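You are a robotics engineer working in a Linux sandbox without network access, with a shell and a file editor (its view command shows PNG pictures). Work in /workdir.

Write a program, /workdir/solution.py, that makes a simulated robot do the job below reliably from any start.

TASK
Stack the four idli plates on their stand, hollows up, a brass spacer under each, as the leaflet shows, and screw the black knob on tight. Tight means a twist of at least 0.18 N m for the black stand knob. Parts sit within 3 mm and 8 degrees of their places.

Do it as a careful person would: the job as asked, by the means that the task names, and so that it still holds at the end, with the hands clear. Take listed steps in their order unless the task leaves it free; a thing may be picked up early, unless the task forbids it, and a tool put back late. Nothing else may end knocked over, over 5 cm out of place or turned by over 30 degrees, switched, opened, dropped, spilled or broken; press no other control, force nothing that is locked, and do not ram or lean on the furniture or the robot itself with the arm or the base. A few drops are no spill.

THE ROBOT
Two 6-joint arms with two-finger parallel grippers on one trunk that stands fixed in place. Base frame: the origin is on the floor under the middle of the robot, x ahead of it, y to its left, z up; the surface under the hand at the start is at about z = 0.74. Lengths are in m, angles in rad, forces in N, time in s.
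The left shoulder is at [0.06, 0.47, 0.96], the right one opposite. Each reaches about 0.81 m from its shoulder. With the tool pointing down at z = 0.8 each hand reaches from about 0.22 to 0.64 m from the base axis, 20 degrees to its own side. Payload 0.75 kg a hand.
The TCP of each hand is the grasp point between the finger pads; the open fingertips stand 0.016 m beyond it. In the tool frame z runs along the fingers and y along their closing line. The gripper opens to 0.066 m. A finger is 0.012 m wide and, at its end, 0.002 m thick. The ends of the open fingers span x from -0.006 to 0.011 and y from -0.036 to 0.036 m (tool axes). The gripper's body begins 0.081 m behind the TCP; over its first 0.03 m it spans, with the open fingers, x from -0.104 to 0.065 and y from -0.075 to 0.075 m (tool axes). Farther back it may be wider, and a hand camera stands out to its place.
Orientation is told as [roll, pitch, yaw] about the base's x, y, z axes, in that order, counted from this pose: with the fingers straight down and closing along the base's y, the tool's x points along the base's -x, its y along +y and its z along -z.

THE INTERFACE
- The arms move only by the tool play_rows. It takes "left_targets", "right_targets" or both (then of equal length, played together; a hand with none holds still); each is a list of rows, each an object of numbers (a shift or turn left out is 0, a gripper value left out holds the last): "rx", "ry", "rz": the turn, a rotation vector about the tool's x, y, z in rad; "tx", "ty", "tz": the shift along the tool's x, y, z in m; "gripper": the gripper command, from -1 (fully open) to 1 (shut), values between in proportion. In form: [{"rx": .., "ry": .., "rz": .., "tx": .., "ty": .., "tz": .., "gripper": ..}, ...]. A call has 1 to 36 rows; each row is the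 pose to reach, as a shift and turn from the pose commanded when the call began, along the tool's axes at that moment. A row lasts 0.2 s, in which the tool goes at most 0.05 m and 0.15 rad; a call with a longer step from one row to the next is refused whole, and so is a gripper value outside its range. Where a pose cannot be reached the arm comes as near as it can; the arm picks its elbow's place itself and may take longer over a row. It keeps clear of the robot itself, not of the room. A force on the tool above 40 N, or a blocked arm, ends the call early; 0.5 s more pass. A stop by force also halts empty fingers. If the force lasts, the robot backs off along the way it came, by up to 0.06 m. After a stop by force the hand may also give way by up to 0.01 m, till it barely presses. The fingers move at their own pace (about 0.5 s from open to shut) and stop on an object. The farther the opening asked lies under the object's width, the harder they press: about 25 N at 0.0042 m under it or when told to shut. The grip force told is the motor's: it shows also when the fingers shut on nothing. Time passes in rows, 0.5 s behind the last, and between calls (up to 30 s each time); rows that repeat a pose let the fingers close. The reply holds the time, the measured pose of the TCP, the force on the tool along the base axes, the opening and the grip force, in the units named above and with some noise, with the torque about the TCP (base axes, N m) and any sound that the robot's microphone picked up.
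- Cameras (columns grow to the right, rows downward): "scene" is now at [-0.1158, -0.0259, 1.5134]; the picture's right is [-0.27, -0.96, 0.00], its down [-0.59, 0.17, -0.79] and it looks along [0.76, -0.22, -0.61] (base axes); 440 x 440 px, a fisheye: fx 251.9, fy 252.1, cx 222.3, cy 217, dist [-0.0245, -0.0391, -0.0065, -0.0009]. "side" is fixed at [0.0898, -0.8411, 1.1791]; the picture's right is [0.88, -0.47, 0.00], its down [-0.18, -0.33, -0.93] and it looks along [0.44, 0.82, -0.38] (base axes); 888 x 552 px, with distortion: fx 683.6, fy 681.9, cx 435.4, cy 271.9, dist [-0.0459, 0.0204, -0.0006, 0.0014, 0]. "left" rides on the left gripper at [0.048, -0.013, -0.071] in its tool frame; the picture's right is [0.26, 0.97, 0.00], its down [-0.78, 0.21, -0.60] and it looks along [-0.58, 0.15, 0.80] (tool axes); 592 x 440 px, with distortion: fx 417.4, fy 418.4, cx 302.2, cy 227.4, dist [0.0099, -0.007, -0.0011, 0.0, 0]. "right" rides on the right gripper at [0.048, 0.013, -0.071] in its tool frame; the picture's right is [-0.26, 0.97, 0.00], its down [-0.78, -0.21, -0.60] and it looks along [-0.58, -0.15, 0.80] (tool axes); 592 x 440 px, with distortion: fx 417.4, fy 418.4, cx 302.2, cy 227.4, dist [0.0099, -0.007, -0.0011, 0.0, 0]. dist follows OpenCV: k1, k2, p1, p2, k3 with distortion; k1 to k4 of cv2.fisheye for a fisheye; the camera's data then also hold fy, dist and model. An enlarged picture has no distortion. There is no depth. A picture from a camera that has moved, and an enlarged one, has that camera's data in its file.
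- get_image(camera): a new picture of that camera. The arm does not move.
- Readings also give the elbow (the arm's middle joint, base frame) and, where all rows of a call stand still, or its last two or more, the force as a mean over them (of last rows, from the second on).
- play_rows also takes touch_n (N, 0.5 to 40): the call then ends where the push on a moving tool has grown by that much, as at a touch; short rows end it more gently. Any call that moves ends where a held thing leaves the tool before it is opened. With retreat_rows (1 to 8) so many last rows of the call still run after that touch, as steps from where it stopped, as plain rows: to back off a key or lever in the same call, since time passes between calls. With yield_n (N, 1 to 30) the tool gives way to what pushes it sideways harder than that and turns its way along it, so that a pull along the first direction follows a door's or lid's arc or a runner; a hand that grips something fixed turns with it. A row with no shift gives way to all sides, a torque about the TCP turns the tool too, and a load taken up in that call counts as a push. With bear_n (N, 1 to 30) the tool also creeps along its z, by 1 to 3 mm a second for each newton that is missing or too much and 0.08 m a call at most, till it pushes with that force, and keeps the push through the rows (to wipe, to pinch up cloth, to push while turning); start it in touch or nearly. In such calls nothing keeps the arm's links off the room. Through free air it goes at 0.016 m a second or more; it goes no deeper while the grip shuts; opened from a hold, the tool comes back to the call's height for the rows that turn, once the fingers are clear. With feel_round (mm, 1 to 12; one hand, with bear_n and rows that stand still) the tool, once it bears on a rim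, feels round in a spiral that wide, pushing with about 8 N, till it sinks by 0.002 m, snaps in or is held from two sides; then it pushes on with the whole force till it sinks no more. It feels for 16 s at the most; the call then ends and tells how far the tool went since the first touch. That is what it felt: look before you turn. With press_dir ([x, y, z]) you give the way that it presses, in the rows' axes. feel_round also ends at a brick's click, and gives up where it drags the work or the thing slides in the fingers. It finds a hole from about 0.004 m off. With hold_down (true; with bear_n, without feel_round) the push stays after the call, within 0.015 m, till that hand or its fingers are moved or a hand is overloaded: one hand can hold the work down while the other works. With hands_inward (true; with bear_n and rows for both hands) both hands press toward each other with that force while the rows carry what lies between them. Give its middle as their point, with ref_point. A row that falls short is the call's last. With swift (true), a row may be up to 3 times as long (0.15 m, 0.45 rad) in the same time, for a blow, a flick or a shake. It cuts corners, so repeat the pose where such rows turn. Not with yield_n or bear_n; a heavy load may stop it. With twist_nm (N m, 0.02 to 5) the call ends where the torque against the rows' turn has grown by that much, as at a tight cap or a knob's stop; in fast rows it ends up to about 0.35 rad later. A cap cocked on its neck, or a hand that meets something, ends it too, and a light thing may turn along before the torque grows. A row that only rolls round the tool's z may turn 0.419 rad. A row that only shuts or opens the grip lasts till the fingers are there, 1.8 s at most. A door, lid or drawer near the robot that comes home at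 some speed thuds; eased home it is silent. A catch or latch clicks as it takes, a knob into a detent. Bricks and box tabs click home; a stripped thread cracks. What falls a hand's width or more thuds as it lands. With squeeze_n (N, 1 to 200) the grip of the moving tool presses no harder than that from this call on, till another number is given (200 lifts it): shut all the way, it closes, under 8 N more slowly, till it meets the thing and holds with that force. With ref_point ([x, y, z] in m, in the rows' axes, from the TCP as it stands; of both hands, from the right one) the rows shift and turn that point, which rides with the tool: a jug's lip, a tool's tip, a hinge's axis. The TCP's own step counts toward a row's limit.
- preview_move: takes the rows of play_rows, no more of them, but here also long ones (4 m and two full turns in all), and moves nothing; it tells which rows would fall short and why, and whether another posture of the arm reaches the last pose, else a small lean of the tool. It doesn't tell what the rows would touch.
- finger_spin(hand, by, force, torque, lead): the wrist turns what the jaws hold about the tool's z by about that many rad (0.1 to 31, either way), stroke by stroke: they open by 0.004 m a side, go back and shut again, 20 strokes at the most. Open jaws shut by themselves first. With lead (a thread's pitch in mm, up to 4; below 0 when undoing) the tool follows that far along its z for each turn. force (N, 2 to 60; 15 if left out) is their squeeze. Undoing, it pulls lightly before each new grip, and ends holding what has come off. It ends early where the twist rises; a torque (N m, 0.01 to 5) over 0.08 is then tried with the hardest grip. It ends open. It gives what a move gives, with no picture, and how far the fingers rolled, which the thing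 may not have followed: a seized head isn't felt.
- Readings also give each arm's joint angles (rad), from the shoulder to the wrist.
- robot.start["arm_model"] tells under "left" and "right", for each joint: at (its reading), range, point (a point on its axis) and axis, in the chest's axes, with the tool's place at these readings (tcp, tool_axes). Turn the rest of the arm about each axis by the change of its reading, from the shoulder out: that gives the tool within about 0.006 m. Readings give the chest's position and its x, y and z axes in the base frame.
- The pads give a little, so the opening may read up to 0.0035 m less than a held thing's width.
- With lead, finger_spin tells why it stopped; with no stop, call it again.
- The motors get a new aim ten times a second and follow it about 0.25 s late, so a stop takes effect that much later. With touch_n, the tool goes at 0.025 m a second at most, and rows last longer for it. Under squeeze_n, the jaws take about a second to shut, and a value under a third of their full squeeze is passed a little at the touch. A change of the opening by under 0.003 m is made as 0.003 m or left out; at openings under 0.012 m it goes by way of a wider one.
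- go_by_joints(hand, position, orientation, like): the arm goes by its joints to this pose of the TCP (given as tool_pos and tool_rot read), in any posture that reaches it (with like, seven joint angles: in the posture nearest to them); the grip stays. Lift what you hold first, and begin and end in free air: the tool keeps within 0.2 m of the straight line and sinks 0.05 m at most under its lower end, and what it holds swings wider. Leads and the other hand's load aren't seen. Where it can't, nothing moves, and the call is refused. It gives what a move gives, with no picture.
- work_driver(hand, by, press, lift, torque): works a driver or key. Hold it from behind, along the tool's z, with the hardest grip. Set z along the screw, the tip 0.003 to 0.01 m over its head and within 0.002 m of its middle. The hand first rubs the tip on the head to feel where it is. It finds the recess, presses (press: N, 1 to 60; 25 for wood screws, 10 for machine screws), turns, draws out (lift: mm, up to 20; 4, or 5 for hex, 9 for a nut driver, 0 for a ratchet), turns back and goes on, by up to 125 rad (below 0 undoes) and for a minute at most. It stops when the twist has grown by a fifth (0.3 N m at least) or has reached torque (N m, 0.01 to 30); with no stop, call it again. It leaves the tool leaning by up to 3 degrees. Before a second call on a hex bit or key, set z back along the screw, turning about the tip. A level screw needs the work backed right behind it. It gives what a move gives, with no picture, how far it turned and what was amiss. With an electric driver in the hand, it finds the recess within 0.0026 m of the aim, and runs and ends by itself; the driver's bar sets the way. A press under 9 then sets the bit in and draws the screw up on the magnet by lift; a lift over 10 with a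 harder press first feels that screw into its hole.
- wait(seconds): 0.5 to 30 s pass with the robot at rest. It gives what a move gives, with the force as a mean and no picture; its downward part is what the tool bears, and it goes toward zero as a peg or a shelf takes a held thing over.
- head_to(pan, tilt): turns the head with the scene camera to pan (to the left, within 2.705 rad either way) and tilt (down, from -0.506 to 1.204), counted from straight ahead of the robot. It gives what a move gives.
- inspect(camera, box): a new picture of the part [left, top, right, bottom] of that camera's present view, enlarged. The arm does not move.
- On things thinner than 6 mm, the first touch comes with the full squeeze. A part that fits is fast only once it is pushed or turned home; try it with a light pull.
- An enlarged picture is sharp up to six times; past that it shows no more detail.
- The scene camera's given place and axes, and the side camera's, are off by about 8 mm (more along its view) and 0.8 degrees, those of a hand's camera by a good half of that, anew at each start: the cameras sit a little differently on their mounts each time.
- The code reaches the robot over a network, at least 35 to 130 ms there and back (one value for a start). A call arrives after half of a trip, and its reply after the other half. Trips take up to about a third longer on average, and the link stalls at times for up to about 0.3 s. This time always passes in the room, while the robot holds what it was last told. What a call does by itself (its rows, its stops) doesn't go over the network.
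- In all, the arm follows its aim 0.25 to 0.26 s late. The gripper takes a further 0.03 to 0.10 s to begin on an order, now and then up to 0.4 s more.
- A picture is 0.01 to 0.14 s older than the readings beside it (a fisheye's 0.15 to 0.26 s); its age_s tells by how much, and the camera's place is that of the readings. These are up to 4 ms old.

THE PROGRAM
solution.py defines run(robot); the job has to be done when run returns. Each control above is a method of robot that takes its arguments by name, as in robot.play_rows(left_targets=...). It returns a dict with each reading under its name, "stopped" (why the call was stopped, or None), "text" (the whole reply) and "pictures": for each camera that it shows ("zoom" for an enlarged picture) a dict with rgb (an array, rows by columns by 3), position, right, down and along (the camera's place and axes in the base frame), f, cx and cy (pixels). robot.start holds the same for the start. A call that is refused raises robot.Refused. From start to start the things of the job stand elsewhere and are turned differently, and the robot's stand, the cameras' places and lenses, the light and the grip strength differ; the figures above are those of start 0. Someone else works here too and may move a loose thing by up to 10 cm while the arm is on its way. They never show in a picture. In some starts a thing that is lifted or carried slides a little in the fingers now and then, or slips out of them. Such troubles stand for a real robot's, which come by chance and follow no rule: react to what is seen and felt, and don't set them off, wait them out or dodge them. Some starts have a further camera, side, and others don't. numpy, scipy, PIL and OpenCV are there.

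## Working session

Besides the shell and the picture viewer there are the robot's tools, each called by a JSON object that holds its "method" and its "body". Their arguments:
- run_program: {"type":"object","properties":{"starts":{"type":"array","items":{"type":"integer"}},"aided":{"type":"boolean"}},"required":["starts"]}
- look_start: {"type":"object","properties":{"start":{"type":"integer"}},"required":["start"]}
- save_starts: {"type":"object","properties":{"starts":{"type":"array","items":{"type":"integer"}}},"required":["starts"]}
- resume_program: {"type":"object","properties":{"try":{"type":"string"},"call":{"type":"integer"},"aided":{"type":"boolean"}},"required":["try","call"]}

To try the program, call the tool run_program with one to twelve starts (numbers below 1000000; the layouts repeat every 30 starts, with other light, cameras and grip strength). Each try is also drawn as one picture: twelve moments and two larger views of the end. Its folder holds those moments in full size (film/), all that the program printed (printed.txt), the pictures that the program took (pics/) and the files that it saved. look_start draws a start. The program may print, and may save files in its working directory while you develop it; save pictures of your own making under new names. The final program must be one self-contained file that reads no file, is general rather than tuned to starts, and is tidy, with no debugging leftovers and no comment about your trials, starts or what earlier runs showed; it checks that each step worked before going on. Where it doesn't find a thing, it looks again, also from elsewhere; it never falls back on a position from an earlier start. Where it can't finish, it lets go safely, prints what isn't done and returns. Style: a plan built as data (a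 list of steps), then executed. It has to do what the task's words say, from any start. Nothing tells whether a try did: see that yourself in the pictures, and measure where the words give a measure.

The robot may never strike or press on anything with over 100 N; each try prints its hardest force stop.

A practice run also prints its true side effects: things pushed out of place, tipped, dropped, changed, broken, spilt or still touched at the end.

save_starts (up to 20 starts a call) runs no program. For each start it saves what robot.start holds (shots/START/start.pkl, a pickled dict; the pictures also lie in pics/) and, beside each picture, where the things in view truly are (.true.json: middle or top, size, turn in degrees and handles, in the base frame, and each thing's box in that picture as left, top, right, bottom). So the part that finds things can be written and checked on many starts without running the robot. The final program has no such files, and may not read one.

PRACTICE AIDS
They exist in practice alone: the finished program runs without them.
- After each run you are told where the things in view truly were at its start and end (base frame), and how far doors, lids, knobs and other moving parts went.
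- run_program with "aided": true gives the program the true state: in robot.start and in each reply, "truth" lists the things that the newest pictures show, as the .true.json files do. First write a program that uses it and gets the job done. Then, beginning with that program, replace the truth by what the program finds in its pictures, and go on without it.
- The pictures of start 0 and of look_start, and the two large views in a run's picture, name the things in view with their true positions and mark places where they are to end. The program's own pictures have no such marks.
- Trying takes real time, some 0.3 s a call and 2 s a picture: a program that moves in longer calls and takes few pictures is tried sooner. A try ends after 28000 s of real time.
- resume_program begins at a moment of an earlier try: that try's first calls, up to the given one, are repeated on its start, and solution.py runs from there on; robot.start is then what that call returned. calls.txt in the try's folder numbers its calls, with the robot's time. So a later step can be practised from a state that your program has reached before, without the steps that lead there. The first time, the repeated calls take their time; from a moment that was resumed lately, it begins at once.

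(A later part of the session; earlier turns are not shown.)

```bash
cd /workdir; sed -n 461,870p src/60_job.py
```

```text
            log('  vents', mm(R.T @ (seen.base - base)), dg(turn_of(seen.axes @ axes.T)), seen.quality)
        arm.held = seen.in_hand(p, R)

    def put_back(self, arm):
        """Sets the held thing down where it came from."""
        R = arm.origin.axes @ arm.held.axes.T
        p = arm.origin.base - R @ arm.held.base
        self.travel(arm, p + 0.03 * UP, R, step=0.025)
        arm.go((p + 0.012 * UP, R), step=0.008)
        arm.settle(arm.held.base, arm.origin.base + 0.008 * UP, R, 0.002, 0.003, 4)
        arm.go((p, R), step=0.003, hold=1)

    def let_go(self, arm, height):
        """Opens the fingers if they are shut, and takes them straight up to a height."""
        if arm.squeeze > 3:
            arm.stay(2, min(arm.opening + 0.016, OPEN))
        arm.held = None
        p, R = arm.pose()
        if p[2] < height:
            arm.go((arm.within_reach(p + 0.03 * UP, R), R), arm.raised(p, R, max(height, p[2] + 0.03)), step=0.02)

    # Putting a thing on the rod

    def find_bore(self, arm, aim, R):
        """Brings the held thing's bore down over the rod's tip. Returns whether it went on."""
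        mouth = arm.held.base
        arm.go((aim + 0.006 * UP - R @ mouth, R), step=0.005)
        arm.settle(mouth, aim + 0.004 * UP, R, 0.0005, 0.0015)
        log('hover', mm(aim + 0.004 * UP - arm.point(mouth)))
        depths = []
        while len(depths) < 6 or depths[-1] > depths[-5] + 0.001:
            miss = aim - arm.point(mouth)
            log('  press', mm(miss), self.body.now[arm.side + '_force'])
            if miss[2] > ENTRY[arm.held.kind]:
                return True
            depths.append(miss[2])
            arm.nudge(mouth, np.r_[0.8 * miss[:2], -0.002], R)
        return False

    def lower(self, arm, height, R):
        """Slides the held thing down the rod until its underside is at a height."""
        mouth = arm.held.base
        start = arm.point(mouth)[2]
        for z in np.linspace(start, height, 2 + int((start - height) / 0.03))[1:]:
            arm.go((np.r_[self.stand[:2], z] - R @ mouth, R), step=0.008)
            log('  lower', mm(np.r_[self.stand[:2], z] - arm.point(mouth)), self.body.now[arm.side + '_force'])

    def carry_to_rod(self, arm):
        """Carries the held thing low over the table, and lifts it only beside the stand."""
        here, axes = arm.pose()
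        R = self.placing_axes(arm, arm.held)
        p = self.tip + 0.025 * UP - R @ arm.held.base
        away = flat(here - self.stand)
        beside = here - unit(away) * max(np.linalg.norm(away) - BESIDE, 0)
        axes = turn(UP * (arm.bearing(beside) - arm.bearing(here))) @ axes
        arm.go((arm.within_reach(beside, axes), axes), (arm.within_reach(np.r_[beside[:2], p[2]], R), R), (p, R), step=0.025)

    def put_on(self, arm):
        kind, self.viewer, self.unsure = arm.held.kind, None, True
        self.carry_to_rod(arm)
        for again in range(3):
            need(self.stand_is_still_there(), 'the stand has been moved')
            self.see_held(arm)
            R = self.placing_axes(arm, arm.held)
            if self.find_bore(arm, self.tip + (next(self.feel) if again else 0), R):
                break
            arm.go((self.tip + 0.025 * UP - R @ arm.held.base, R), step=0.008)
            arm.settle(arm.held.base, self.tip + 0.025 * UP, R, 0.005, 0.006, 4)
        else:
            raise Trouble(f'the {kind} does not go on the rod')
        if kind == 'knob':
            arm.stay(4, **arm.pressing(4))
            log('knob depth', mm(self.tip - arm.point(arm.held.base)))
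            need(arm.point(arm.held.base)[2] > self.tip[2] - 0.013, 'the knob has gone past the rod')
            arm.held = None
            arm.swing(self.tip, -math.pi, **arm.pressing(6))
            arm.stay(4, **arm.pressing(1))
        else:
            self.lower(arm, self.tip[2] - HEIGHT[kind] - 0.013, R)
            rod = find_rod([arm.look(ball(self.tip - 0.01 * UP, 0.02))], self.tip, 0.009, [0.002] * 3)
            log('through', rod.quality)
            need(rod.quality > 0.62, f'the rod does not come through the {kind}')
            self.lower(arm, self.rise + max(SEATS[self.count] - 0.001, TIP - ROD_ROOM - GRIP_HEIGHT[kind]), R)
        self.let_go(arm, TIP + 0.04)

    def note_stacked(self, arm):
        """Looks whether the next thing sits on the rod, and counts it if so."""
        new_plate = ORDER[self.count] == 'plate'
        if not self.see_stack(arm, self.count + 1, new_plate):
            return False
        if new_plate:
            self.due_yaw = self.due_yaw + THIRD / 2 if self.count > 1 else self.yaw
        self.count, self.unsure = self.count + 1, False
        return True

    def stack(self, number):
        """Puts the thing with this number, counted from below, on the rod, unless it has got on already."""
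        if self.count >= number:
            return
        kind = ORDER[self.count]
        thing = self.choose(kind)
        arm = self.nearest_arm(thing.base)
        self.find_tip(arm)
        self.pick(arm, thing)
        self.put_on(arm)
        need(self.note_stacked(arm), f'the {kind} is not in its seat')

    def stagger(self):
        """Turns the top plate on the rod, if need be, so that its hollows lie between those below.
        The hub may roll in the fingers, so each try takes it from another side."""
        for aside in (0, 0.3, -0.3, 0.15):
            error = wrap(self.yaw - self.due_yaw, THIRD)
            log('stagger', dg(error))
            if abs(error) < 3 * DEG or self.count == len(ORDER):
                return
            arm = self.nearest_arm(self.stand)
            top = self.see_stack(arm, self.count)
            need(top, 'the stand is not as it was')
            R = self.least_tilt(arm, self.tip + 0.02 * UP, aside + error / 2, GRIP_POINT['plate'], (25, 33, 41))
            to_hub = (GRIP_HEIGHT['spacer'] + HUB_HEIGHT - GRIP_HEIGHT['plate']) * (top.kind == 'spacer')
            top = self.grasp(arm, top, R, deeper=to_hub)
            arm.swing(top.base, -error)
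            self.let_go(arm, TIP + 0.04)
            need(self.see_stack(arm, self.count, True), 'the plate is not in its seat')
        need(abs(wrap(self.yaw - self.due_yaw, THIRD)) < 5 * DEG, 'the plate is not turned as the leaflet shows')

    # The knob

    def wind_back(self, arm, knob, tilt):
        """Turns the open fingers back round the knob and centres them on it; a tilted hand swings
        higher, to keep off the top plate. Returns the knob as seen."""
        p, R = arm.pose()
        if tilt:
            arm.go((p + 0.014 * UP, R), step=0.007)
        arm.swing(knob.base, 2 * math.pi)
        knob = self.look_closely(arm, Thing('knob', knob.base))
        grip, R = knob.at(GRIP_HEIGHT['knob']), hand_frame(heading_of(arm.pose()[1]), tilt)
        if tilt:
            arm.go((grip + 0.003 * UP - R @ SCREW_POINT, R), step=0.005)
        arm.settle(SCREW_POINT, grip, R, 0.0007, 0.002, 6)
        log('stroke', mm(knob.base - self.tip), mm(grip - arm.point(SCREW_POINT)))
        return knob

    def press_home(self, arm, knob):
        """Turns the knob on in small steps, pressing the stand onto the table so that it does not turn along.
        Returns the twist that was reached."""
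        arm.stay(6, **arm.pressing(9))
        twists, height = [0.0] * 3, arm.pose()[0][2]
        while len(twists) < 19 and np.mean(twists[-2:]) < AIM_TWIST and arm.pose()[0][2] > height - 0.003:
            arm.swing(knob.base, -0.08, **arm.pressing(9))
            twists.append(arm.twist())
        log('twists', np.round(twists, 2), mm(arm.pose()[0][2] - height), self.body.now[arm.side + '_gripper_force'])
        arm.stay(5, **arm.pressing(1))
        return max(np.median(twists[n:n + 3]) for n in range(len(twists) - 2))

    def tighten(self):
        """Runs the knob down stroke by stroke, and then turns it tight."""
        self.stack(len(ORDER))
        arm = self.nearest_arm(self.stand)
        knob = self.see_stack(arm, self.count)
        if knob is None:
            self.count, self.unsure = self.count - 1, True
            raise Trouble('the knob is not on the rod')
        grip = knob.at(GRIP_HEIGHT['knob'])
        R = self.least_tilt(arm, grip + 0.01 * UP, 0, SCREW_POINT, (0, 15, 20, 25, 30, 35, 40), 0.95)
        tilt = round(math.acos(min(-R[2, 2], 1)), 3)
        self.travel(arm, arm.within_reach(grip + 0.03 * UP - R @ SCREW_POINT, R), R, opening=WIDTH['knob'] + 0.016)
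        knob = self.look_closely(arm, knob)
        arm.go((knob.at(GRIP_HEIGHT['knob']) - R @ SCREW_POINT, R), step=0.008)
        seated, turned = False, 0.0
        while turned < 70:
            knob = self.wind_back(arm, knob, tilt)
            self.shut_on(arm, knob)
            if seated:
                twist = self.press_home(arm, knob)
                seated, turned = twist > 0.15, turned + 5
            else:
                angle, stopped = arm.swing(arm.point(SCREW_POINT), -2 * math.pi, twist_nm=0.12)
                twist, turned = 0.0, turned + max(-angle, 1.0)
                seated = stopped is not None or turned > 45
            arm.stay(2, WIDTH['knob'] + 0.016)
            if twist > ENOUGH_TWIST:
                break
        self.let_go(arm, TIP + 0.06)
        need(twist > ENOUGH_TWIST, 'the knob does not get tight')
        knob = self.see_stack(arm, self.count)
        need(knob and knob.gap < 0.0038, 'the knob is not down on the top plate')
        print(f'The knob is tight: the wrist read {twist:.2f} N m.')

    # Things that have tumbled

    def find_stray(self, eye, top, kind):
        """A tumbled thing of a kind in a view of the table: the arm that has looked it over and the thing, or None."""
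        guesses, plates = [], [thing.at(PLATE_FACE) for thing in self.loose if thing.kind == 'plate']
        if self.count > 1:
            plates.insert(0, np.r_[self.stand[:2], level_of(self.count) + PLATE_FACE])
        for place in likely_places(top, kind, TRAY, False):
            sight = place + MIDDLE[kind] * UP - top.pos
            if self.on_rod(kind, top.pos, top.pos + sight) or any(
                    thing.kind == kind and np.linalg.norm(thing.base - place) < 0.012 for thing in self.loose):
                continue
            for floor in plates * (kind != 'plate') + [place]:
                centre = top.pos + sight * (floor[2] + HEIGHT[kind] / 2 - top.pos[2]) / sight[2]
                if np.linalg.norm(flat(centre - floor)) < PLATE_RADIUS:
                    break
            view = eye.look(ball(centre, RADIUS[kind] + 0.025))
            guesses.append(find_tumbled([view], kind, centre, [0.012, 0.012, 0], *TUMBLES[kind]))
        log('strays', kind, [(mm(g.centre), round(g.quality, 2)) for g in guesses])
        for guess in sorted(guesses, key=lambda guess: -guess.quality)[:3]:
            if guess.quality > 0.48:
                arm = self.nearest_arm(guess.base)
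                thing = self.look_over(arm, guess)
                if thing is not None:
                    return arm, thing
        return None

    def look_over(self, arm, guess):
        """A tumbled thing as a hand sees it from two sides, or None."""
        kind, views = guess.kind, []
        for aside in (-0.55, 0.55):
            self.travel(arm, *self.viewpoint(arm, guess.centre, aside, 50 * DEG, 0.19 + RADIUS[kind]), opening=OPEN)
            views.append(arm.look(ball(guess.centre, RADIUS[kind] + 0.025)))
        if kind == 'plate' and any(find_plate(view, guess.centre, 0.03) for view in views):
            return None
        thing = find_tumbled(views, kind, guess.centre, [0.014] * 3, *TUMBLES[kind])
        log('looked over', mm(thing.centre), dg(lean_of(thing.axis)), dg(azimuth_of(thing.axis)), thing.quality)
        return thing if thing.quality > 0.42 else None

    def grip_across(self, arm, thing, low, high):
        """The tool's axes for a grip across a tumbled thing, such that it comes as near to upright as can be
        when the hand is tilted between low and high."""
        options = []
        for heading, tilt in itertools.product(azimuth_of(thing.axis) + np.arange(0, 360, 10) * DEG, np.linspace(*TILTS, 13)):
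            R = hand_frame(heading, tilt)
            if abs(R[:, 1] @ thing.axis) < 0.15:
                R = turn(np.cross(thing.axis, R[:, 1]) * (R[:, 1] @ thing.axis)) @ R
                p = thing.at(GRIP_HEIGHT[thing.kind]) - R @ GRIP_POINT[thing.kind]
                wanted = upright_tilt(thing.in_hand(p, R))
                end = np.clip(wanted, low, high)
                options.append((10 * abs(wanted - end) + tilt ** 2 + end ** 2 + 0.5 * abs(wrap(heading - arm.bearing(p)))
                                + arm.strain((p, R), (p + 0.05 * UP, R))
                                + 400 * self.crowding(thing, p, R) + 3 * self.misses(thing, R), R))
        cost, R = min(options, key=lambda option: option[0])
        log('across', cost, dg(math.acos(-R[2, 2])), dg(wrap(heading_of(R) - arm.bearing(thing.base))))
        need(cost < math.inf, f'the tumbled {thing.kind} is out of reach')
        return R

    def free_spot(self, arm, held, near):
        """How a held thing is to be set down on a clear spot, as near to upright as the hand's tilt allows."""
        points, room = self.table_view.points[::8, ::8].reshape(-1, 3), clear_room(self.table_view)[::8, ::8].ravel()
        cost = (np.linalg.norm(points - near, axis=1) + 20 * np.maximum(RADIUS[held.kind] + 0.03 - room, 0)
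                + 5 * np.maximum(BESIDE - np.linalg.norm(points - self.stand, axis=1), 0)
                + 3 * np.linalg.norm(points[:, :2] - np.clip(points[:, :2], *self.area), axis=1))
        tilt = np.clip(upright_tilt(held), *TILTS)
        lean = abs(upright_tilt(held) - tilt)
        height = (TRAY - TABLE) / 2 - min(z * math.cos(lean) - r * math.sin(lean) for r, z in PROFILE[held.kind])
        for n in [n for n in cost.argsort() if room[n] > RADIUS[held.kind]][:400]:
            for aside in (0, 2.4, -2.4):
                R = hand_frame(arm.bearing(points[n]) + aside, tilt)
                p = points[n] + height * UP - R @ held.base
                if (arm.strain((p, R), (p + 0.05 * UP, R)) < 1 and self.clear_of_stand(p, R)
                        and self.has_route(arm, p + 0.03 * UP, R)):
                    log('spot', mm(points[n]), room[n], cost[n], aside, dg(tilt), dg(lean))
                    return Thing(held.kind, p + R @ held.base, R @ held.axes)
        raise Trouble(f'there is no room to set the {held.kind} down')

    def turn_over(self, giver):
        """Passes an upturned plate to the other hand, which takes the other end of the hub. Returns that arm."""
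        taker, held = self.other(giver), giver.held.reversed()
        way = unit([0, taker.chain.shoulder[1], 0])
        place = np.array([min(self.stand[0] + 0.17, 0.53), 0, TIP + 0.09])
        R = hand_frame(azimuth_of(way), math.pi / 2)
        R = frame_of(way) @ frame_of(R @ held.axis).T @ R
        S = hand_frame(azimuth_of(-way), 65 * DEG)
        plate = Thing('plate', place, R @ held.axes)
        p = plate.at(GRIP_HEIGHT['plate']) - S @ GRIP_POINT['plate']
        spot = self.free_spot(taker, plate.in_hand(p, S), flat(taker.chain.shoulder) + [0.35, 0, TABLE])
        giver.go(*giver.over(place - R @ held.base, R, place[2]), step=0.025)
        taker.go((p + 0.14 * way, S), (p + 0.06 * way, S), opening=WIDTH['plate'] + 0.014)
        try:
            plate.base = giver.point(held.base)
            seen = find_outline(taker.look(ball(plate.at(HUB_HEIGHT), 0.035)), 'plate', plate.base, [0.014] * 3, plate.axes)
            log('offered', mm(seen.base - plate.base), seen.quality, giver.q.round(2), taker.q.round(2))
            need(seen.quality > 0.45, 'the other hand does not see the hub')
            plate = self.grasp(taker, seen, S, way)
            giver.held, taker.held, taker.origin = None, plate.in_hand(*taker.pose()), spot
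        finally:
            empty, back = (giver, -way) if taker.held else (taker, way)
            empty.stay(2, WIDTH['plate'] + 0.014)
            p, R = empty.pose()
            empty.go((p + 0.1 * back, R), step=0.015)
            self.park(empty)
        return taker

    def stand_up(self, arm, thing):
        """Takes up a leaning or tumbled thing and sets it down the right way up, or nearer to it, on a clear spot."""
        if not thing.tumbled:
            self.pick(arm, thing)
            arm.origin = self.free_spot(arm, arm.held, thing.base)
        elif thing.kind == 'plate':
            thing = thing.reversed()
            self.lift(arm, self.grasp(arm, thing, self.grip_across(arm, thing, TILTS[0], -20 * DEG)))
            arm = self.turn_over(arm)
        else:
            R = self.grip_across(arm, thing, *TILTS)
            self.lift(arm, self.grasp(arm, thing, R, unit(UP - R[:, 2])))
            arm.origin = self.free_spot(arm, arm.held, thing.base)
        self.put_back(arm)
        self.let_go(arm, TRAY + 0.09)
        self.survey()

    # After trouble

    def withdraw(self):
        """Sets down what the hands hold, or leaves it on the rod if it does not come off, and takes them away."""
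        for arm in self.arms:
            if arm.held is not None and arm.opening > WIDTH[arm.held.kind] - 0.006:
                try:
                    self.put_back(arm)
                except Trouble:
                    offset = arm.point(arm.held.base) - self.tip
                    if np.linalg.norm(flat(offset)) > 0.03 or offset[2] > 0.003:
                        arm.origin = self.free_spot(arm, arm.held, arm.origin.base)
                        raise
            if arm.opening < OPEN - 0.005:
                self.let_go(arm, TRAY + 0.09)
            arm.held = None
        self.park()

    def see_plate_below(self, arm):
        """Reads off the vents of the plate under the top one how the top one should be turned."""
        below = Thing('plate', np.r_[self.stand[:2], level_of(self.count - 2)])
        for aside in (0, 0.55, -0.55):
            self.travel(arm, *self.viewpoint(arm, below.at(PLATE_FACE), aside, 25 * DEG, 0.27))
            seen = find_turn(arm.look(ball(below.base, PLATE_RADIUS)), below, THIRD / 2)
            log('below', seen and (dg(wrap(seen.yaw + THIRD / 2 - self.due_yaw, THIRD)), seen.quality))
            if seen and seen.quality >= 4:
                self.due_yaw = seen.yaw + THIRD / 2
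                return

    def take_stock(self):
        """Takes off what leans on the stack. Then looks whether one more thing has got on the rod, and whether
        the top plate has been turned against the one below."""
        propped = [thing for thing in self.loose
                   if thing.leans and np.linalg.norm(thing.base - self.stand) < 2 * PLATE_RADIUS + 0.01]
        if propped:
            self.stand_up(self.nearest_arm(propped[0].base), propped[0])
        arm, due_yaw = self.nearest_arm(self.stand), self.due_yaw
        if not (self.unsure and self.note_stacked(arm)):
            need(self.see_stack(arm, self.count), 'the stand is not as it was')
        self.unsure = False
        if self.count >= 4 and abs(wrap(self.due_yaw - due_yaw, THIRD / 2)) > 2 * DEG:
            self.see_plate_below(arm)

    def recover(self):
        self.withdraw()
        if not self.calibrated:
            self.pan = -0.15 if self.pan > 0 else self.pan + 0.15
        self.survey()
        if self.calibrated and self.count < len(ORDER):
            self.take_stock()
            self.bring_stand()
            self.stagger()


PLAN = ([('find the parts', Job.survey),
         ('calibrate the arms and cameras', Job.calibrate),
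         ('find the parts exactly', Job.survey),
         ('bring the stand within reach', Job.bring_stand)]
        + [step for n in (1, 2, 3, 4) for step in ((f'put spacer {n} on the rod', Job.stack, 2 * n - 1),
                                                   (f'put plate {n} on the rod', Job.stack, 2 * n),
                                                   (f'stagger plate {n}', Job.stagger))]
        + [('set the knob on the rod', Job.stack, len(ORDER)),
           ('screw the knob tight', Job.tighten),
           ('take the hands clear', Job.park)])
ATTEMPTS = 7


def carry_out(job, text, action, *arguments):
    """Does one step of the plan, starting it afresh after trouble. Returns whether it worked."""
    for attempt in range(ATTEMPTS):
        try:
            if attempt:
                job.recover()
            action(job, *arguments)
            return True
        except (Trouble, ArithmeticError, LookupError, ValueError, cv2.error) as trouble:
            print(f'Trouble in the step "{text}": {trouble}')
            log('TROUBLE', text, trouble, '' if isinstance(trouble, Trouble) else traceback.format_exc())
    return False


def run(robot):
    job = Job(robot)
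    for number, step in enumerate(PLAN):
        if not carry_out(job, *step):
            carry_out(job, 'let go', Job.withdraw)
            print('Not done: ' + '; '.join(text for text, *_ in PLAN[number:]))
            return
    print('Done.')
```

```bash
cd /workdir; cat src/30_things.py src/40_survey.py
```

```text
# ---------------------------------------------------------------- the things and how to find them

TABLE, TRAY = 0.740, 0.744
FOOT_RADIUS, FOOT_RIM, BOSS_TOP = 0.068, 0.0035, 0.016
ROD_RADIUS, ROD_TOP = 0.003, 0.180
TIP_RADIUS, CHAMFER, THREAD, PITCH = 0.002, 0.002, 0.0121, 0.001
BORE_RADIUS, MOUTH_RADIUS = 0.0036, 0.0048       # a bore widens at its lower end
SPACER_RADIUS, SPACER_HEIGHT = 0.009, 0.015
PLATE_RADIUS, HUB_RADIUS, HUB_HEIGHT = 0.080, 0.010, 0.023
PLATE_FACE = 0.0123                     # the face with the vents, above the hub's lower end
VENT_GROUP = np.array([[0.054, 0, 0], [0.062, 0, 0], [0.069, 0.005, 0], [0.069, -0.005, 0]])
VENTS = np.vstack([VENT_GROUP @ turn(UP * k * THIRD).T for k in range(3)])
KNOB_RADIUS, KNOB_HEIGHT, STEM_RADIUS, STEM_HEIGHT = 0.0159, 0.029, 0.009, 0.0157
KNOB_CROWN = (0.0155, 0.0272)            # radius and height of the rounded edge as it shows from above
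KNOB_HEAD = [(KNOB_RADIUS, STEM_HEIGHT), (KNOB_RADIUS, 0.026), (0.015, 0.0281), (0.0129, KNOB_HEIGHT)]
KNOB_STEM = [(STEM_RADIUS, 0), (STEM_RADIUS, STEM_HEIGHT)]
RADIUS = {'spacer': SPACER_RADIUS, 'plate': PLATE_RADIUS, 'knob': KNOB_RADIUS, 'foot': FOOT_RADIUS}
HEIGHT = {'spacer': SPACER_HEIGHT, 'plate': HUB_HEIGHT, 'knob': KNOB_HEIGHT}
MIDDLE = {'plate': PLATE_FACE, 'spacer': SPACER_HEIGHT, 'knob': 0.022, 'foot': 0.002}     # the height of what is seen
FINGER_END = 0.016


class Thing:
    """A round thing: the middle of its underside, its axes, and how well the picture bore it out."""

    def __init__(self, kind, base, axes=LEVEL, quality=1.0, tumbled=False):
        self.kind, self.base, self.axes = kind, np.array(base, float), axes
        self.quality, self.tumbled = quality, tumbled

    @property
    def axis(self):
        return self.axes[:, 2]

    @property
    def yaw(self):
        return azimuth_of(self.axes[:, 0])

    @property
    def leans(self):
        return lean_of(self.axis) > 8 * DEG

    def at(self, height):
        return self.base + height * self.axis

    @property
    def centre(self):
        return self.at(HEIGHT[self.kind] / 2)

    def reversed(self):
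        """The same thing with its other end counted as the top."""
        return Thing(self.kind, self.at(HEIGHT[self.kind]), self.axes * [1, -1, -1])

    def in_hand(self, p, R):
        """The thing in the axes of a tool with this pose."""
        return Thing(self.kind, R.T @ (self.base - p), R.T @ self.axes)


def in_fingers(points, opening):
    """Which points, given in tool axes, lie inside a finger."""
    x, y, back = points[..., 0], np.abs(points[..., 1]) - opening / 2, FINGER_END - points[..., 2]
    return ((back > -0.0005) & (back < 0.1) & (y > 0.0003) & (y < 0.003 + 0.43 * back)
            & (x > -0.002 - 0.3 * back) & (x < 0.009 + 0.21 * back))


def finger_edges(opening):
    """The fingers' outline as the hand's own camera sees it, in tool axes."""
    edges = []
    for s in (1, -1):
        y = opening / 2
        edges += [line_edges([-0.00225, s * (y + 0.00017), 0.014], [-0.01585, s * (y + 0.00393), -0.024], [0, -s, 0], 20),
                  line_edges([0.00666, s * y, FINGER_END], [-0.00003, s * y, FINGER_END], [0, -s, 0], 8),
                  line_edges([0.00857, s * (y + 0.00296), 0.014], [0.01389, s * (y + 0.01415), -0.012], [1, 0, 1], 20)]
    return np.vstack(edges)


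def find_mount(view, opening):
    """How the camera sits off its nominal place on the hand (shift and turn), from the fingers in
    a view whose camera is given in tool axes. Returns None if they were not made out."""
    edges = finger_edges(opening)
    shifts = grid([0.014, 0.014, 0.016], 0.001)
    start = np.r_[-shifts[shift_scores(view, view.grey, edges[::2], shifts, 4.0, 0.4).argmax()], 0, 0, 0]

    def model(x):
        R = turn(x[3:])
        return np.hstack([(edges[:, :3] - view.pos - x[:3]) @ R + view.pos, edges[:, 3:6] @ R, edges[:, 6:] @ R])

    x, hits = fit_outline(view, view.grey, model, start, np.zeros(6), [0.006] * 6, (10, 5, 3, 2), 0.2)
    return x if share(hits) > 0.65 else None


def vent_groups(z, power):
    """Groups of four spots (complex positions) in the vents' pattern: spots, plate's centre, direction."""
    groups = []
    for i, j in zip(*np.nonzero(np.abs(np.abs(z[:, None] - z) - 0.008) < 0.002)):
        miss = [np.abs(z - z[j] - (z[j] - z[i]) * (7 + 5j * s) / 8) for s in (1, -1)]
        if max(m.min() for m in miss) < 0.0017:
            spots = [i, j, miss[0].argmin(), miss[1].argmin()]
            way = (z[spots[2]] + z[spots[3]]) / 2 - z[i]
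            groups.append((spots, z[j] - 0.062 * way / abs(way), np.angle(way)))
    return sorted(groups, key=lambda group: -power[group[0]].min())[:16]


def find_plate(view, near, reach=0.04, axis=UP):
    """The plate nearest to a guessed place, from the vent holes; its x axis points at a group of them."""
    res, half = 0.0004, PLATE_RADIUS + reach
    axes = frame_of(axis)
    middle = near + PLATE_FACE * axis
    xy, power = dark_spots(*view.flattened(middle, half, res, axes), 0.0012 / res, 0.015)
    xy = xy * res - half
    uv = view.project(middle + xy @ axes[:, :2].T)
    groups = vent_groups(xy[:, 0] + 1j * xy[:, 1], power)
    scale = view.pixels_per_metre(middle)

    def axes_of(x):
        return leaning(*x[3:5]) @ turn(UP * x[5])

    def vents(x):
        return view.project(VENTS @ axes_of(x).T + x[:3])

    found = []
    for spots, centre, yaw in groups:
        pairs = dict(enumerate(spots))
        for others, other_centre, other_yaw in groups:
            k = int(round((other_yaw - yaw) / THIRD)) % 3
            if 4 * k not in pairs and abs(other_centre - centre) < 0.035 and abs(wrap(other_yaw - yaw, THIRD)) < 0.35:
                pairs.update({4 * k + n: spot for n, spot in enumerate(others)})
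        x = prior = np.r_[middle + axes[:, :2] @ [centre.real, centre.imag], turn_of(axes)[:2], yaw]
        for gate in (0.003, 0.0012, 0.0006, 0.0006):
            holes, seen = list(pairs), uv[list(pairs.values())]
            x, _ = robust_fit(lambda x: (vents(x)[holes] - seen).ravel() / 0.12, x, prior, [0.03] * 3 + [0.06, 0.06, 0.5], 4)
            D = np.linalg.norm(vents(x)[:, None] - uv, axis=2)
            pairs = {n: D[n].argmin() for n in range(len(VENTS)) if D[n].min() < max(gate * scale, 1.0)}
            if len(pairs) < 4:
                break
        plate = Thing('plate', x[:3] - PLATE_FACE * axes_of(x)[:, 2], axes_of(x), len(pairs))
        if len(pairs) >= 6 and np.linalg.norm(plate.base - near) < reach + 0.02:
            found.append(plate)
            if len(pairs) >= 8:
                break
    return max(found, key=lambda plate: plate.quality, default=None)


def find_loose_plate(view, near, reach):
    """The plate near a guessed place, whether it lies level or leans on something."""
    level = find_plate(view, near, reach)
    if level and level.quality >= 8 and lean_of(level.axis) < 5 * DEG:
        return level
    for axis in [UP] + [UP + 0.5 * toward(k * THIRD / 2) for k in range(6)]:
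        plate = level if axis is UP else find_plate(view, near, reach, unit(axis))
        plate = plate and find_plate(view, plate.base, 0.02, plate.axis)
        if plate and plate.quality >= 8:
            return plate
    return level


def spacer_edges(view, base, axes):
    return np.vstack([arc_edges(base, axes, SPACER_RADIUS, SPACER_HEIGHT, 48),
                      arc_edges(base, axes, BORE_RADIUS, SPACER_HEIGHT, 24),
                      wall_edges(view, base, axes, SPACER_RADIUS, 0.001, SPACER_HEIGHT - 0.001, 5),
                      near_edges(view, base, axes, SPACER_RADIUS, 0, 10)])


def knob_edges(view, base, axes):
    first, last = facing(view, base, axes, KNOB_RADIUS)
    return np.vstack([far_edges(view, base, axes, *KNOB_CROWN, 40),
                      arc_edges(base, axes, KNOB_RADIUS, STEM_HEIGHT, 12, first + 0.1, first + 0.9),
                      arc_edges(base, axes, KNOB_RADIUS, STEM_HEIGHT, 12, last - 0.9, last - 0.1)])


def foot_edges(view, base, axes):
    return np.vstack([far_edges(view, base, axes, FOOT_RADIUS - 0.0003, FOOT_RIM, 50),
                      near_edges(view, base, axes, FOOT_RADIUS - 0.0014, FOOT_RIM + 0.0005, 20),
                      near_edges(view, base, axes, FOOT_RADIUS, 0, 20),
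                      wall_edges(view, base, axes, ROD_RADIUS, BOSS_TOP + 0.004, 0.05, 8)])


def hub_edges(view, base, axes):
    return np.vstack([arc_edges(base, axes, HUB_RADIUS, HUB_HEIGHT, 48), arc_edges(base, axes, BORE_RADIUS, HUB_HEIGHT, 24)])


def find_outline(view, kind, near, reach, axes=LEVEL, lean=0.003):
    """The spacer, knob, foot or plate's hub within reach (along x, y and z) of a guessed place."""
    edges, image, size, least = {'spacer': (spacer_edges, view.tones, SPACER_RADIUS, 0.04),
                                 'plate': (hub_edges, view.tones, HUB_RADIUS, 0.02),
                                 'knob': (knob_edges, view.grey, KNOB_RADIUS, 0.06),
                                 'foot': (foot_edges, view.tones, FOOT_RADIUS, 0.03)}[kind]
    scale = view.pixels_per_metre(near)
    step = max(size / 16, max(reach) / 50, np.prod(reach) ** (1 / 3) / 12)
    blur = max(1.0, 0.7 * step * scale)
    shifts = grid(reach, step)
    start = near + shifts[shift_scores(view, image, edges(view, near, axes)[::2], shifts, blur, 4 * least).argmax()]
    x, hits = fit_outline(view, image, lambda x: edges(view, x[:3], leaning(*x[3:]) @ axes), np.r_[start, 0, 0],
                          np.r_[near, 0, 0], np.r_[np.maximum(reach, 2e-4), lean, lean], (2 * blur + 2, blur + 2, 3, 2), least)
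    return Thing(kind, x[:3], leaning(*x[3:]) @ axes, share(hits))


def tumbled_edges(view, thing):
    """The outline of a spacer, plate or knob whichever way it lies."""
    if thing.kind == 'knob':
        parts = [hull_edges(view, np.vstack([arc_edges(thing.base, thing.axes, r, z, 24)[:, :3] for r, z in part]), n)
                 for part, n in ((KNOB_HEAD, 40), (KNOB_STEM, 26))]
        rings = [np.float32(view.project(part[:, :3])) for part in parts]
        return np.array([edge for part, ring, other in zip(parts, rings, rings[::-1]) for edge, uv in zip(part, ring)
                         if cv2.pointPolygonTest(other, uv, False) < 0])
    end, bore = (thing, BORE_RADIUS) if (view.pos - thing.centre) @ thing.axis > 0 else (thing.reversed(), MOUTH_RADIUS)
    if thing.kind == 'spacer':
        return np.vstack([arc_edges(end.base, end.axes, r, SPACER_HEIGHT, 20) for r in (bore, SPACER_RADIUS)]
                         + [wall_edges(view, end.base, end.axes, SPACER_RADIUS, 0.001, SPACER_HEIGHT - 0.001, 6),
                            near_edges(view, end.base, end.axes, SPACER_RADIUS, 0, 10)])
    return np.vstack([hub_edges(view, end.base, end.axes)[::2],
                      arc_edges(thing.base, thing.axes, PLATE_RADIUS, PLATE_FACE, 30)])


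def find_tumbled(views, kind, middle, reach, axis, lean):
    """The thing whose middle is within reach (along x, y and z) of a guessed place, and whose axis is
    within so much lean of a guessed one, from one view or more."""
    def best(middle, axis, shifts, blur):
        thing = Thing(kind, middle - HEIGHT[kind] / 2 * axis, frame_of(axis))
        scores = np.array([shift_scores(view, view.grey if kind == 'knob' else view.tones, tumbled_edges(view, thing), shifts,
                                        max(1.0, blur * view.pixels_per_metre(middle)), 0.12) for view in views])
        n = scores.sum(0).argmax()
        return (scores[:, n] + scores.max(1)).mean() / 2, middle + shifts[n], axis

    def round_about(axis, lean, apart):
        return [frame_of(axis) @ turn(UP * a) @ leaning(b, 0) @ UP for b in np.arange(0, lean + 1e-6, apart)
                for a in np.linspace(0, 2 * math.pi, max(1, round(2 * math.pi * math.sin(b) / apart)), endpoint=False)]

    step, apart = 0.002, (6 if kind == 'plate' else 20) * DEG
    found = [best(middle, way, grid(reach, step), 0.6 * step) for way in round_about(axis, lean, apart)]
    for count in (5, 2, 1):
        step, apart = step / 2, apart / 2
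        shifts = grid(np.minimum(reach, 3 * step), step)
        found = [max((best(middle, way, shifts, 0.6 * step) for way in round_about(axis, min(lean, apart), apart)),
                     key=lambda f: f[0])
                 for _, middle, axis in sorted(found, key=lambda f: -f[0])[:count]]
    quality, middle, axis = found[0]
    return Thing(kind, middle - HEIGHT[kind] / 2 * axis, frame_of(axis), quality, True)


def thread_scores(view, tip, ways, shifts):
    """How much more the picture is striped like a thread on the rod than beside it, after each shift in a plane."""
    res, half = 0.0001, np.abs(shifts).max() + 0.018
    grey = np.log(view.flattened(tip, half, res, ways.T)[0].mean(2) + 40)
    wave = np.exp(2j * math.pi * res / PITCH * np.arange(len(grey)))[:, None] * (grey - cv2.GaussianBlur(grey, (0, 0), 5))
    stripes = np.float32(np.hypot(*(cv2.GaussianBlur(part, (0, 0), 2, sigmaY=10) for part in (wave.real, wave.imag))))
    stripes /= stripes + 0.01

    def mean_at(columns, heights):
        points = [[x * ROD_RADIUS, z - drop * math.sqrt(max(1 - x * x, 0))] for x in columns for z in heights]
        return sample(stripes, (shifts[:, None] + points + half) / res).mean(1)

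    drop = ROD_RADIUS * (view.pos - tip)[2] / np.linalg.norm(flat(view.pos - tip))
    columns, heights = (-0.85, -0.6, -0.2, 0.2, 0.6, 0.85), np.linspace(-0.01, -0.003, 5)
    return (mean_at(columns, heights) - 0.6 * mean_at((-1.4, -1.15, 1.15, 1.4), heights)
            - 0.4 * mean_at(columns, (0.001, 0.003, 0.005)))


def rod_scores(view, tip, bare, shifts, step):
    """How well the picture shows the rod, with a length of it bare, after each shift of its tip."""
    ways = np.array([unit(np.cross(UP, tip - view.pos)), UP])
    edges = [wall_edges(view, tip, LEVEL, ROD_RADIUS, -bare, -CHAMFER, 20), far_edges(view, tip, LEVEL, TIP_RADIUS, 0, 20),
             near_edges(view, tip, LEVEL, ROD_RADIUS, -THREAD, 8)]
    edges += [line_edges(tip + TIP_RADIUS * side, tip + ROD_RADIUS * side - CHAMFER * UP, side, 4)
              for side in (ways[0], -ways[0])]
    rays, ahead = tip + shifts - view.pos, np.cross(*ways)
    on_plane = (view.pos + rays * ((tip - view.pos) @ ahead / (rays @ ahead))[:, None] - tip) @ ways.T
    plane = grid([*np.abs(on_plane).max(0), 0], step)[:, :2]
    blur = max(1.0, 0.00018 * view.pixels_per_metre(tip))
    scores = shift_scores(view, view.tones, np.vstack(edges), plane @ ways, blur, 0.04) + thread_scores(view, tip, ways, plane)
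    return sample(np.float32(scores).reshape(len(set(plane[:, 0])), -1).T, (on_plane - plane[0]) / step)


def find_rod(views, tip, bare, reach):
    """The rod's tip within reach (along x, y and z) of a guessed place, from one view or more."""
    for reach, step in ((reach, 0.00025), ([0.0012] * 3, 0.0001)):
        shifts = grid(reach, step)
        scores = np.array([rod_scores(view, tip, bare, shifts, step) for view in views])
        best = scores.sum(0).argmax()
        tip = tip + shifts[best]
    return Thing('rod', tip, quality=scores[:, best].min())


def find_turn(view, hub, reach=0.3):
    """The plate whose hub's place is known, with the turn and lean that the visible vents show."""
    res, half = 0.0004, PLATE_RADIUS
    xy, _ = dark_spots(*view.flattened(hub.at(PLATE_FACE), half, res, hub.axes), 0.0012 / res, 0.015)
    uv = view.project(hub.at(PLATE_FACE) + (xy * res - half) @ hub.axes[:, :2].T)
    top, arms = hub.at(HUB_HEIGHT), (VENTS + (PLATE_FACE - HUB_HEIGHT) * UP) @ hub.axes.T
    gate = 0.0008 * view.pixels_per_metre(top)

    def misses(x):
        return view.project(top + arms @ turn(x).T)[:, None] - uv

    if len(uv) == 0:
        return None
    turns = [hub.axes @ [a, b, c] for a in (-0.015, 0, 0.015) for b in (-0.015, 0, 0.015)
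             for c in np.arange(-reach, reach, 0.008)]
    x = max(turns, key=lambda x: np.maximum(1.5 * gate - np.linalg.norm(misses(x), axis=2).min(1), 0).sum())
    for _ in range(2):
        D = np.linalg.norm(misses(x), axis=2)
        holes = np.nonzero(D.min(1) < 1.5 * gate)[0]
        x, r = robust_fit(lambda x: misses(x)[holes, D.argmin(1)[holes]].ravel() / 0.4, x, hub.axis * (x @ hub.axis),
                          [0.008] * 3, 3)
    axes = turn(x) @ hub.axes
    plate = Thing('plate', top - HUB_HEIGHT * axes[:, 2], axes, len(holes))
    return plate if len(holes) >= 3 and np.abs(r).max() < 4 else None


# ---------------------------------------------------------------- surveying the table

NEAR, FAR, WIDE = 0.16, 0.82, 0.76       # the part of the table that is surveyed
CELL = 0.00125


def mosaic(views):
    """Pictures from one place, joined into one whose pixels are equal squares of the table top."""
    eye = views[0].pos
    x, y = np.meshgrid(np.arange(FAR, NEAR, -CELL), np.arange(WIDE, -WIDE, -CELL), indexing='ij', sparse=True)
    points = np.stack(np.broadcast_arrays(x, y, TABLE), -1)
    total, weights = np.zeros(points.shape, np.float32), np.full(points.shape[:2], 1e-6, np.float32)
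    for view, band in itertools.product(views, np.array_split(np.arange(len(points)), 10)):
        uv = view.project(points[band])
        weight = np.clip(np.minimum(uv, [view.w - 1, view.h - 1] - uv).min(2), 0, 20) * view.f[0] ** 4 * 1e-11
        total[band] += weight[..., None] * sample(view.rgb, uv)
        weights[band] += weight
    top = View(dict(rgb=total / weights[..., None], position=eye, right=[0, -1, 0], down=[-1, 0, 0], along=-UP,
                    f=(eye[2] - TABLE) / CELL, cx=(WIDE - eye[1]) / CELL, cy=(FAR - eye[0]) / CELL))
    top.points, top.seen = points, weights > 1e-3
    return top


def ring_mean(image, inner, outer):
    n = int(outer / CELL) + 1
    r = CELL * np.hypot(*np.mgrid[-n:n + 1, -n:n + 1])
    kernel = np.float32((r >= inner) & (r <= outer))
    return cv2.filter2D(image, -1, kernel / kernel.sum())


def best_places(points, scores, least, apart, count):
    places = []
    while len(places) < count and scores.max() > least:
        places.append(points[scores.argmax()].copy())
        scores = np.where(np.hypot(points[:, 0] - places[-1][0], points[:, 1] - places[-1][1]) < apart, least, scores)
    return places


def likely_places(top, kind, floor, upright=True):
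    """Where things of a kind may stand, the likeliest first."""
    if kind in ('plate', 'foot'):
        radius, rim = (PLATE_RADIUS, PLATE_FACE + 0.002) if kind == 'plate' else (FOOT_RADIUS, FOOT_RIM)
        middle = np.array([(NEAR + FAR) / 2, 0, floor])
        shifts = grid([(FAR - NEAR) / 2, WIDE, 0], 0.005)
        scores = shift_scores(top, top.tones, arc_edges(middle, LEVEL, radius, rim, 36), shifts, 2.5, 0.1)
        return best_places(middle + shifts, scores, 0.2, 0.05, 6)
    if kind == 'spacer':
        red, green, blue = np.moveaxis(top.tones, 2, 0)
        yellow = np.minimum(green - blue, 0.25 + 2 * (red - green)) - 1.5 * np.maximum(red - green - 0.3, 0)
        scores = ring_mean(yellow, 0.005 * upright, 0.008) - ring_mean(yellow, 0.012, 0.016)
        if upright:
            scores = np.minimum(scores, ring_mean(top.grey, 0.005, 0.008) - ring_mean(top.grey, 0, 0.0025))
        height, least = SPACER_HEIGHT, 0.08
    else:
        brightest = top.tones.max(2)
        dark = np.clip((np.median(brightest[top.seen]) - 0.45 - brightest) / 0.2, 0, 1)
        scores = ring_mean(dark, 0, 0.015) - 2 * ring_mean(dark, 0.027, 0.035)
        height, least = KNOB_HEIGHT - 0.009, 0.3
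    nearer = (top.pos[2] - floor - height) / (top.pos[2] - TABLE)
    places = best_places(top.points.reshape(-1, 3), scores.ravel(), least, 0.018 if kind == 'spacer' else 0.04, 6)
    return [top.pos + (place - top.pos) * nearer - height * UP for place in places]


def free_room(top, foot, height):
    """For each pixel of the table, how far the bare table top reaches round it. What the stand hides,
    with plates up to this height, counts as bare."""
    tones = cv2.GaussianBlur(top.tones, (0, 0), 1.0)
    distance = np.linalg.norm(top.points[..., :2] - foot[:2], axis=2)
    change = tones - np.median(tones[(distance > 0.085) & (distance < 0.11) & (top.points[..., 0] < foot[0] + 0.03)], 0)
    light = change.mean(2)
    bare = np.uint8((np.abs(change - light[..., None]).max(2) < 0.12) & (np.abs(light) < 0.4))
    bare[distance < FOOT_RADIUS + 0.006] = 1
    for length, width in ((ROD_TOP, 0.02), (height, 0.2 * (height > 0.04))):
        ends = top.project(np.array([foot, foot + length * UP])).round().astype(int).tolist()
        cv2.line(bare, *map(tuple, ends), 1, 1 + int(width / CELL))
    bare = cv2.morphologyEx(bare, cv2.MORPH_CLOSE, np.ones((3, 3), np.uint8))
    return room_in(bare)


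def clear_room(top):
    """For each pixel of the table, how far it is from any edge; a tray's floor counts as clear, too."""
    tones = cv2.GaussianBlur(top.tones, (0, 0), 1.5)
    slope = np.hypot(*np.gradient(tones, axis=(0, 1))).max(2)
    return room_in(np.uint8((slope < 0.035) & top.seen))


def room_in(mask):
    return CELL * cv2.distanceTransform(np.pad(mask, 1), cv2.DIST_L2, cv2.DIST_MASK_PRECISE)[1:-1, 1:-1]


class Eye:
    """What any camera can do with its method look()."""

    def table(self):
        return mosaic([self.look()])

    def find(self, kind, near, reach):
        """A thing that stands near a guessed place, or None. It is given the guess's height."""
        view = self.look(ball(near, max(RADIUS[kind], KNOB_RADIUS) + reach + 0.01))
        if kind == 'plate':
            thing = find_loose_plate(view, near, reach + 0.025)
        else:
            thing = find_outline(view, kind, near, [reach, reach, 0.01 if kind == 'foot' else 0], lean=0.01)
            thing = thing if thing.quality > 0.6 else None
        if thing is not None:
            middle = thing.at(MIDDLE[kind]) - view.pos
            thing.seen_height, thing.eye, thing.ray = thing.base[2], view.pos, view.R.T @ unit(middle)
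            thing.base = view.pos + middle * (near[2] + MIDDLE[kind] - view.pos[2]) / middle[2] - MIDDLE[kind] * UP
        return thing

    def gather(self, top, kind, floor):
        """The things of a kind in a view of the table, each borne out by an enlarged picture."""
        things = []
        for place in likely_places(top, kind, floor):
            thing = self.find(kind, place, 0.012)
            if thing is not None and all(np.linalg.norm(thing.base - other.base) > 0.015 for other in things):
                things.append(thing)
                yield thing
```

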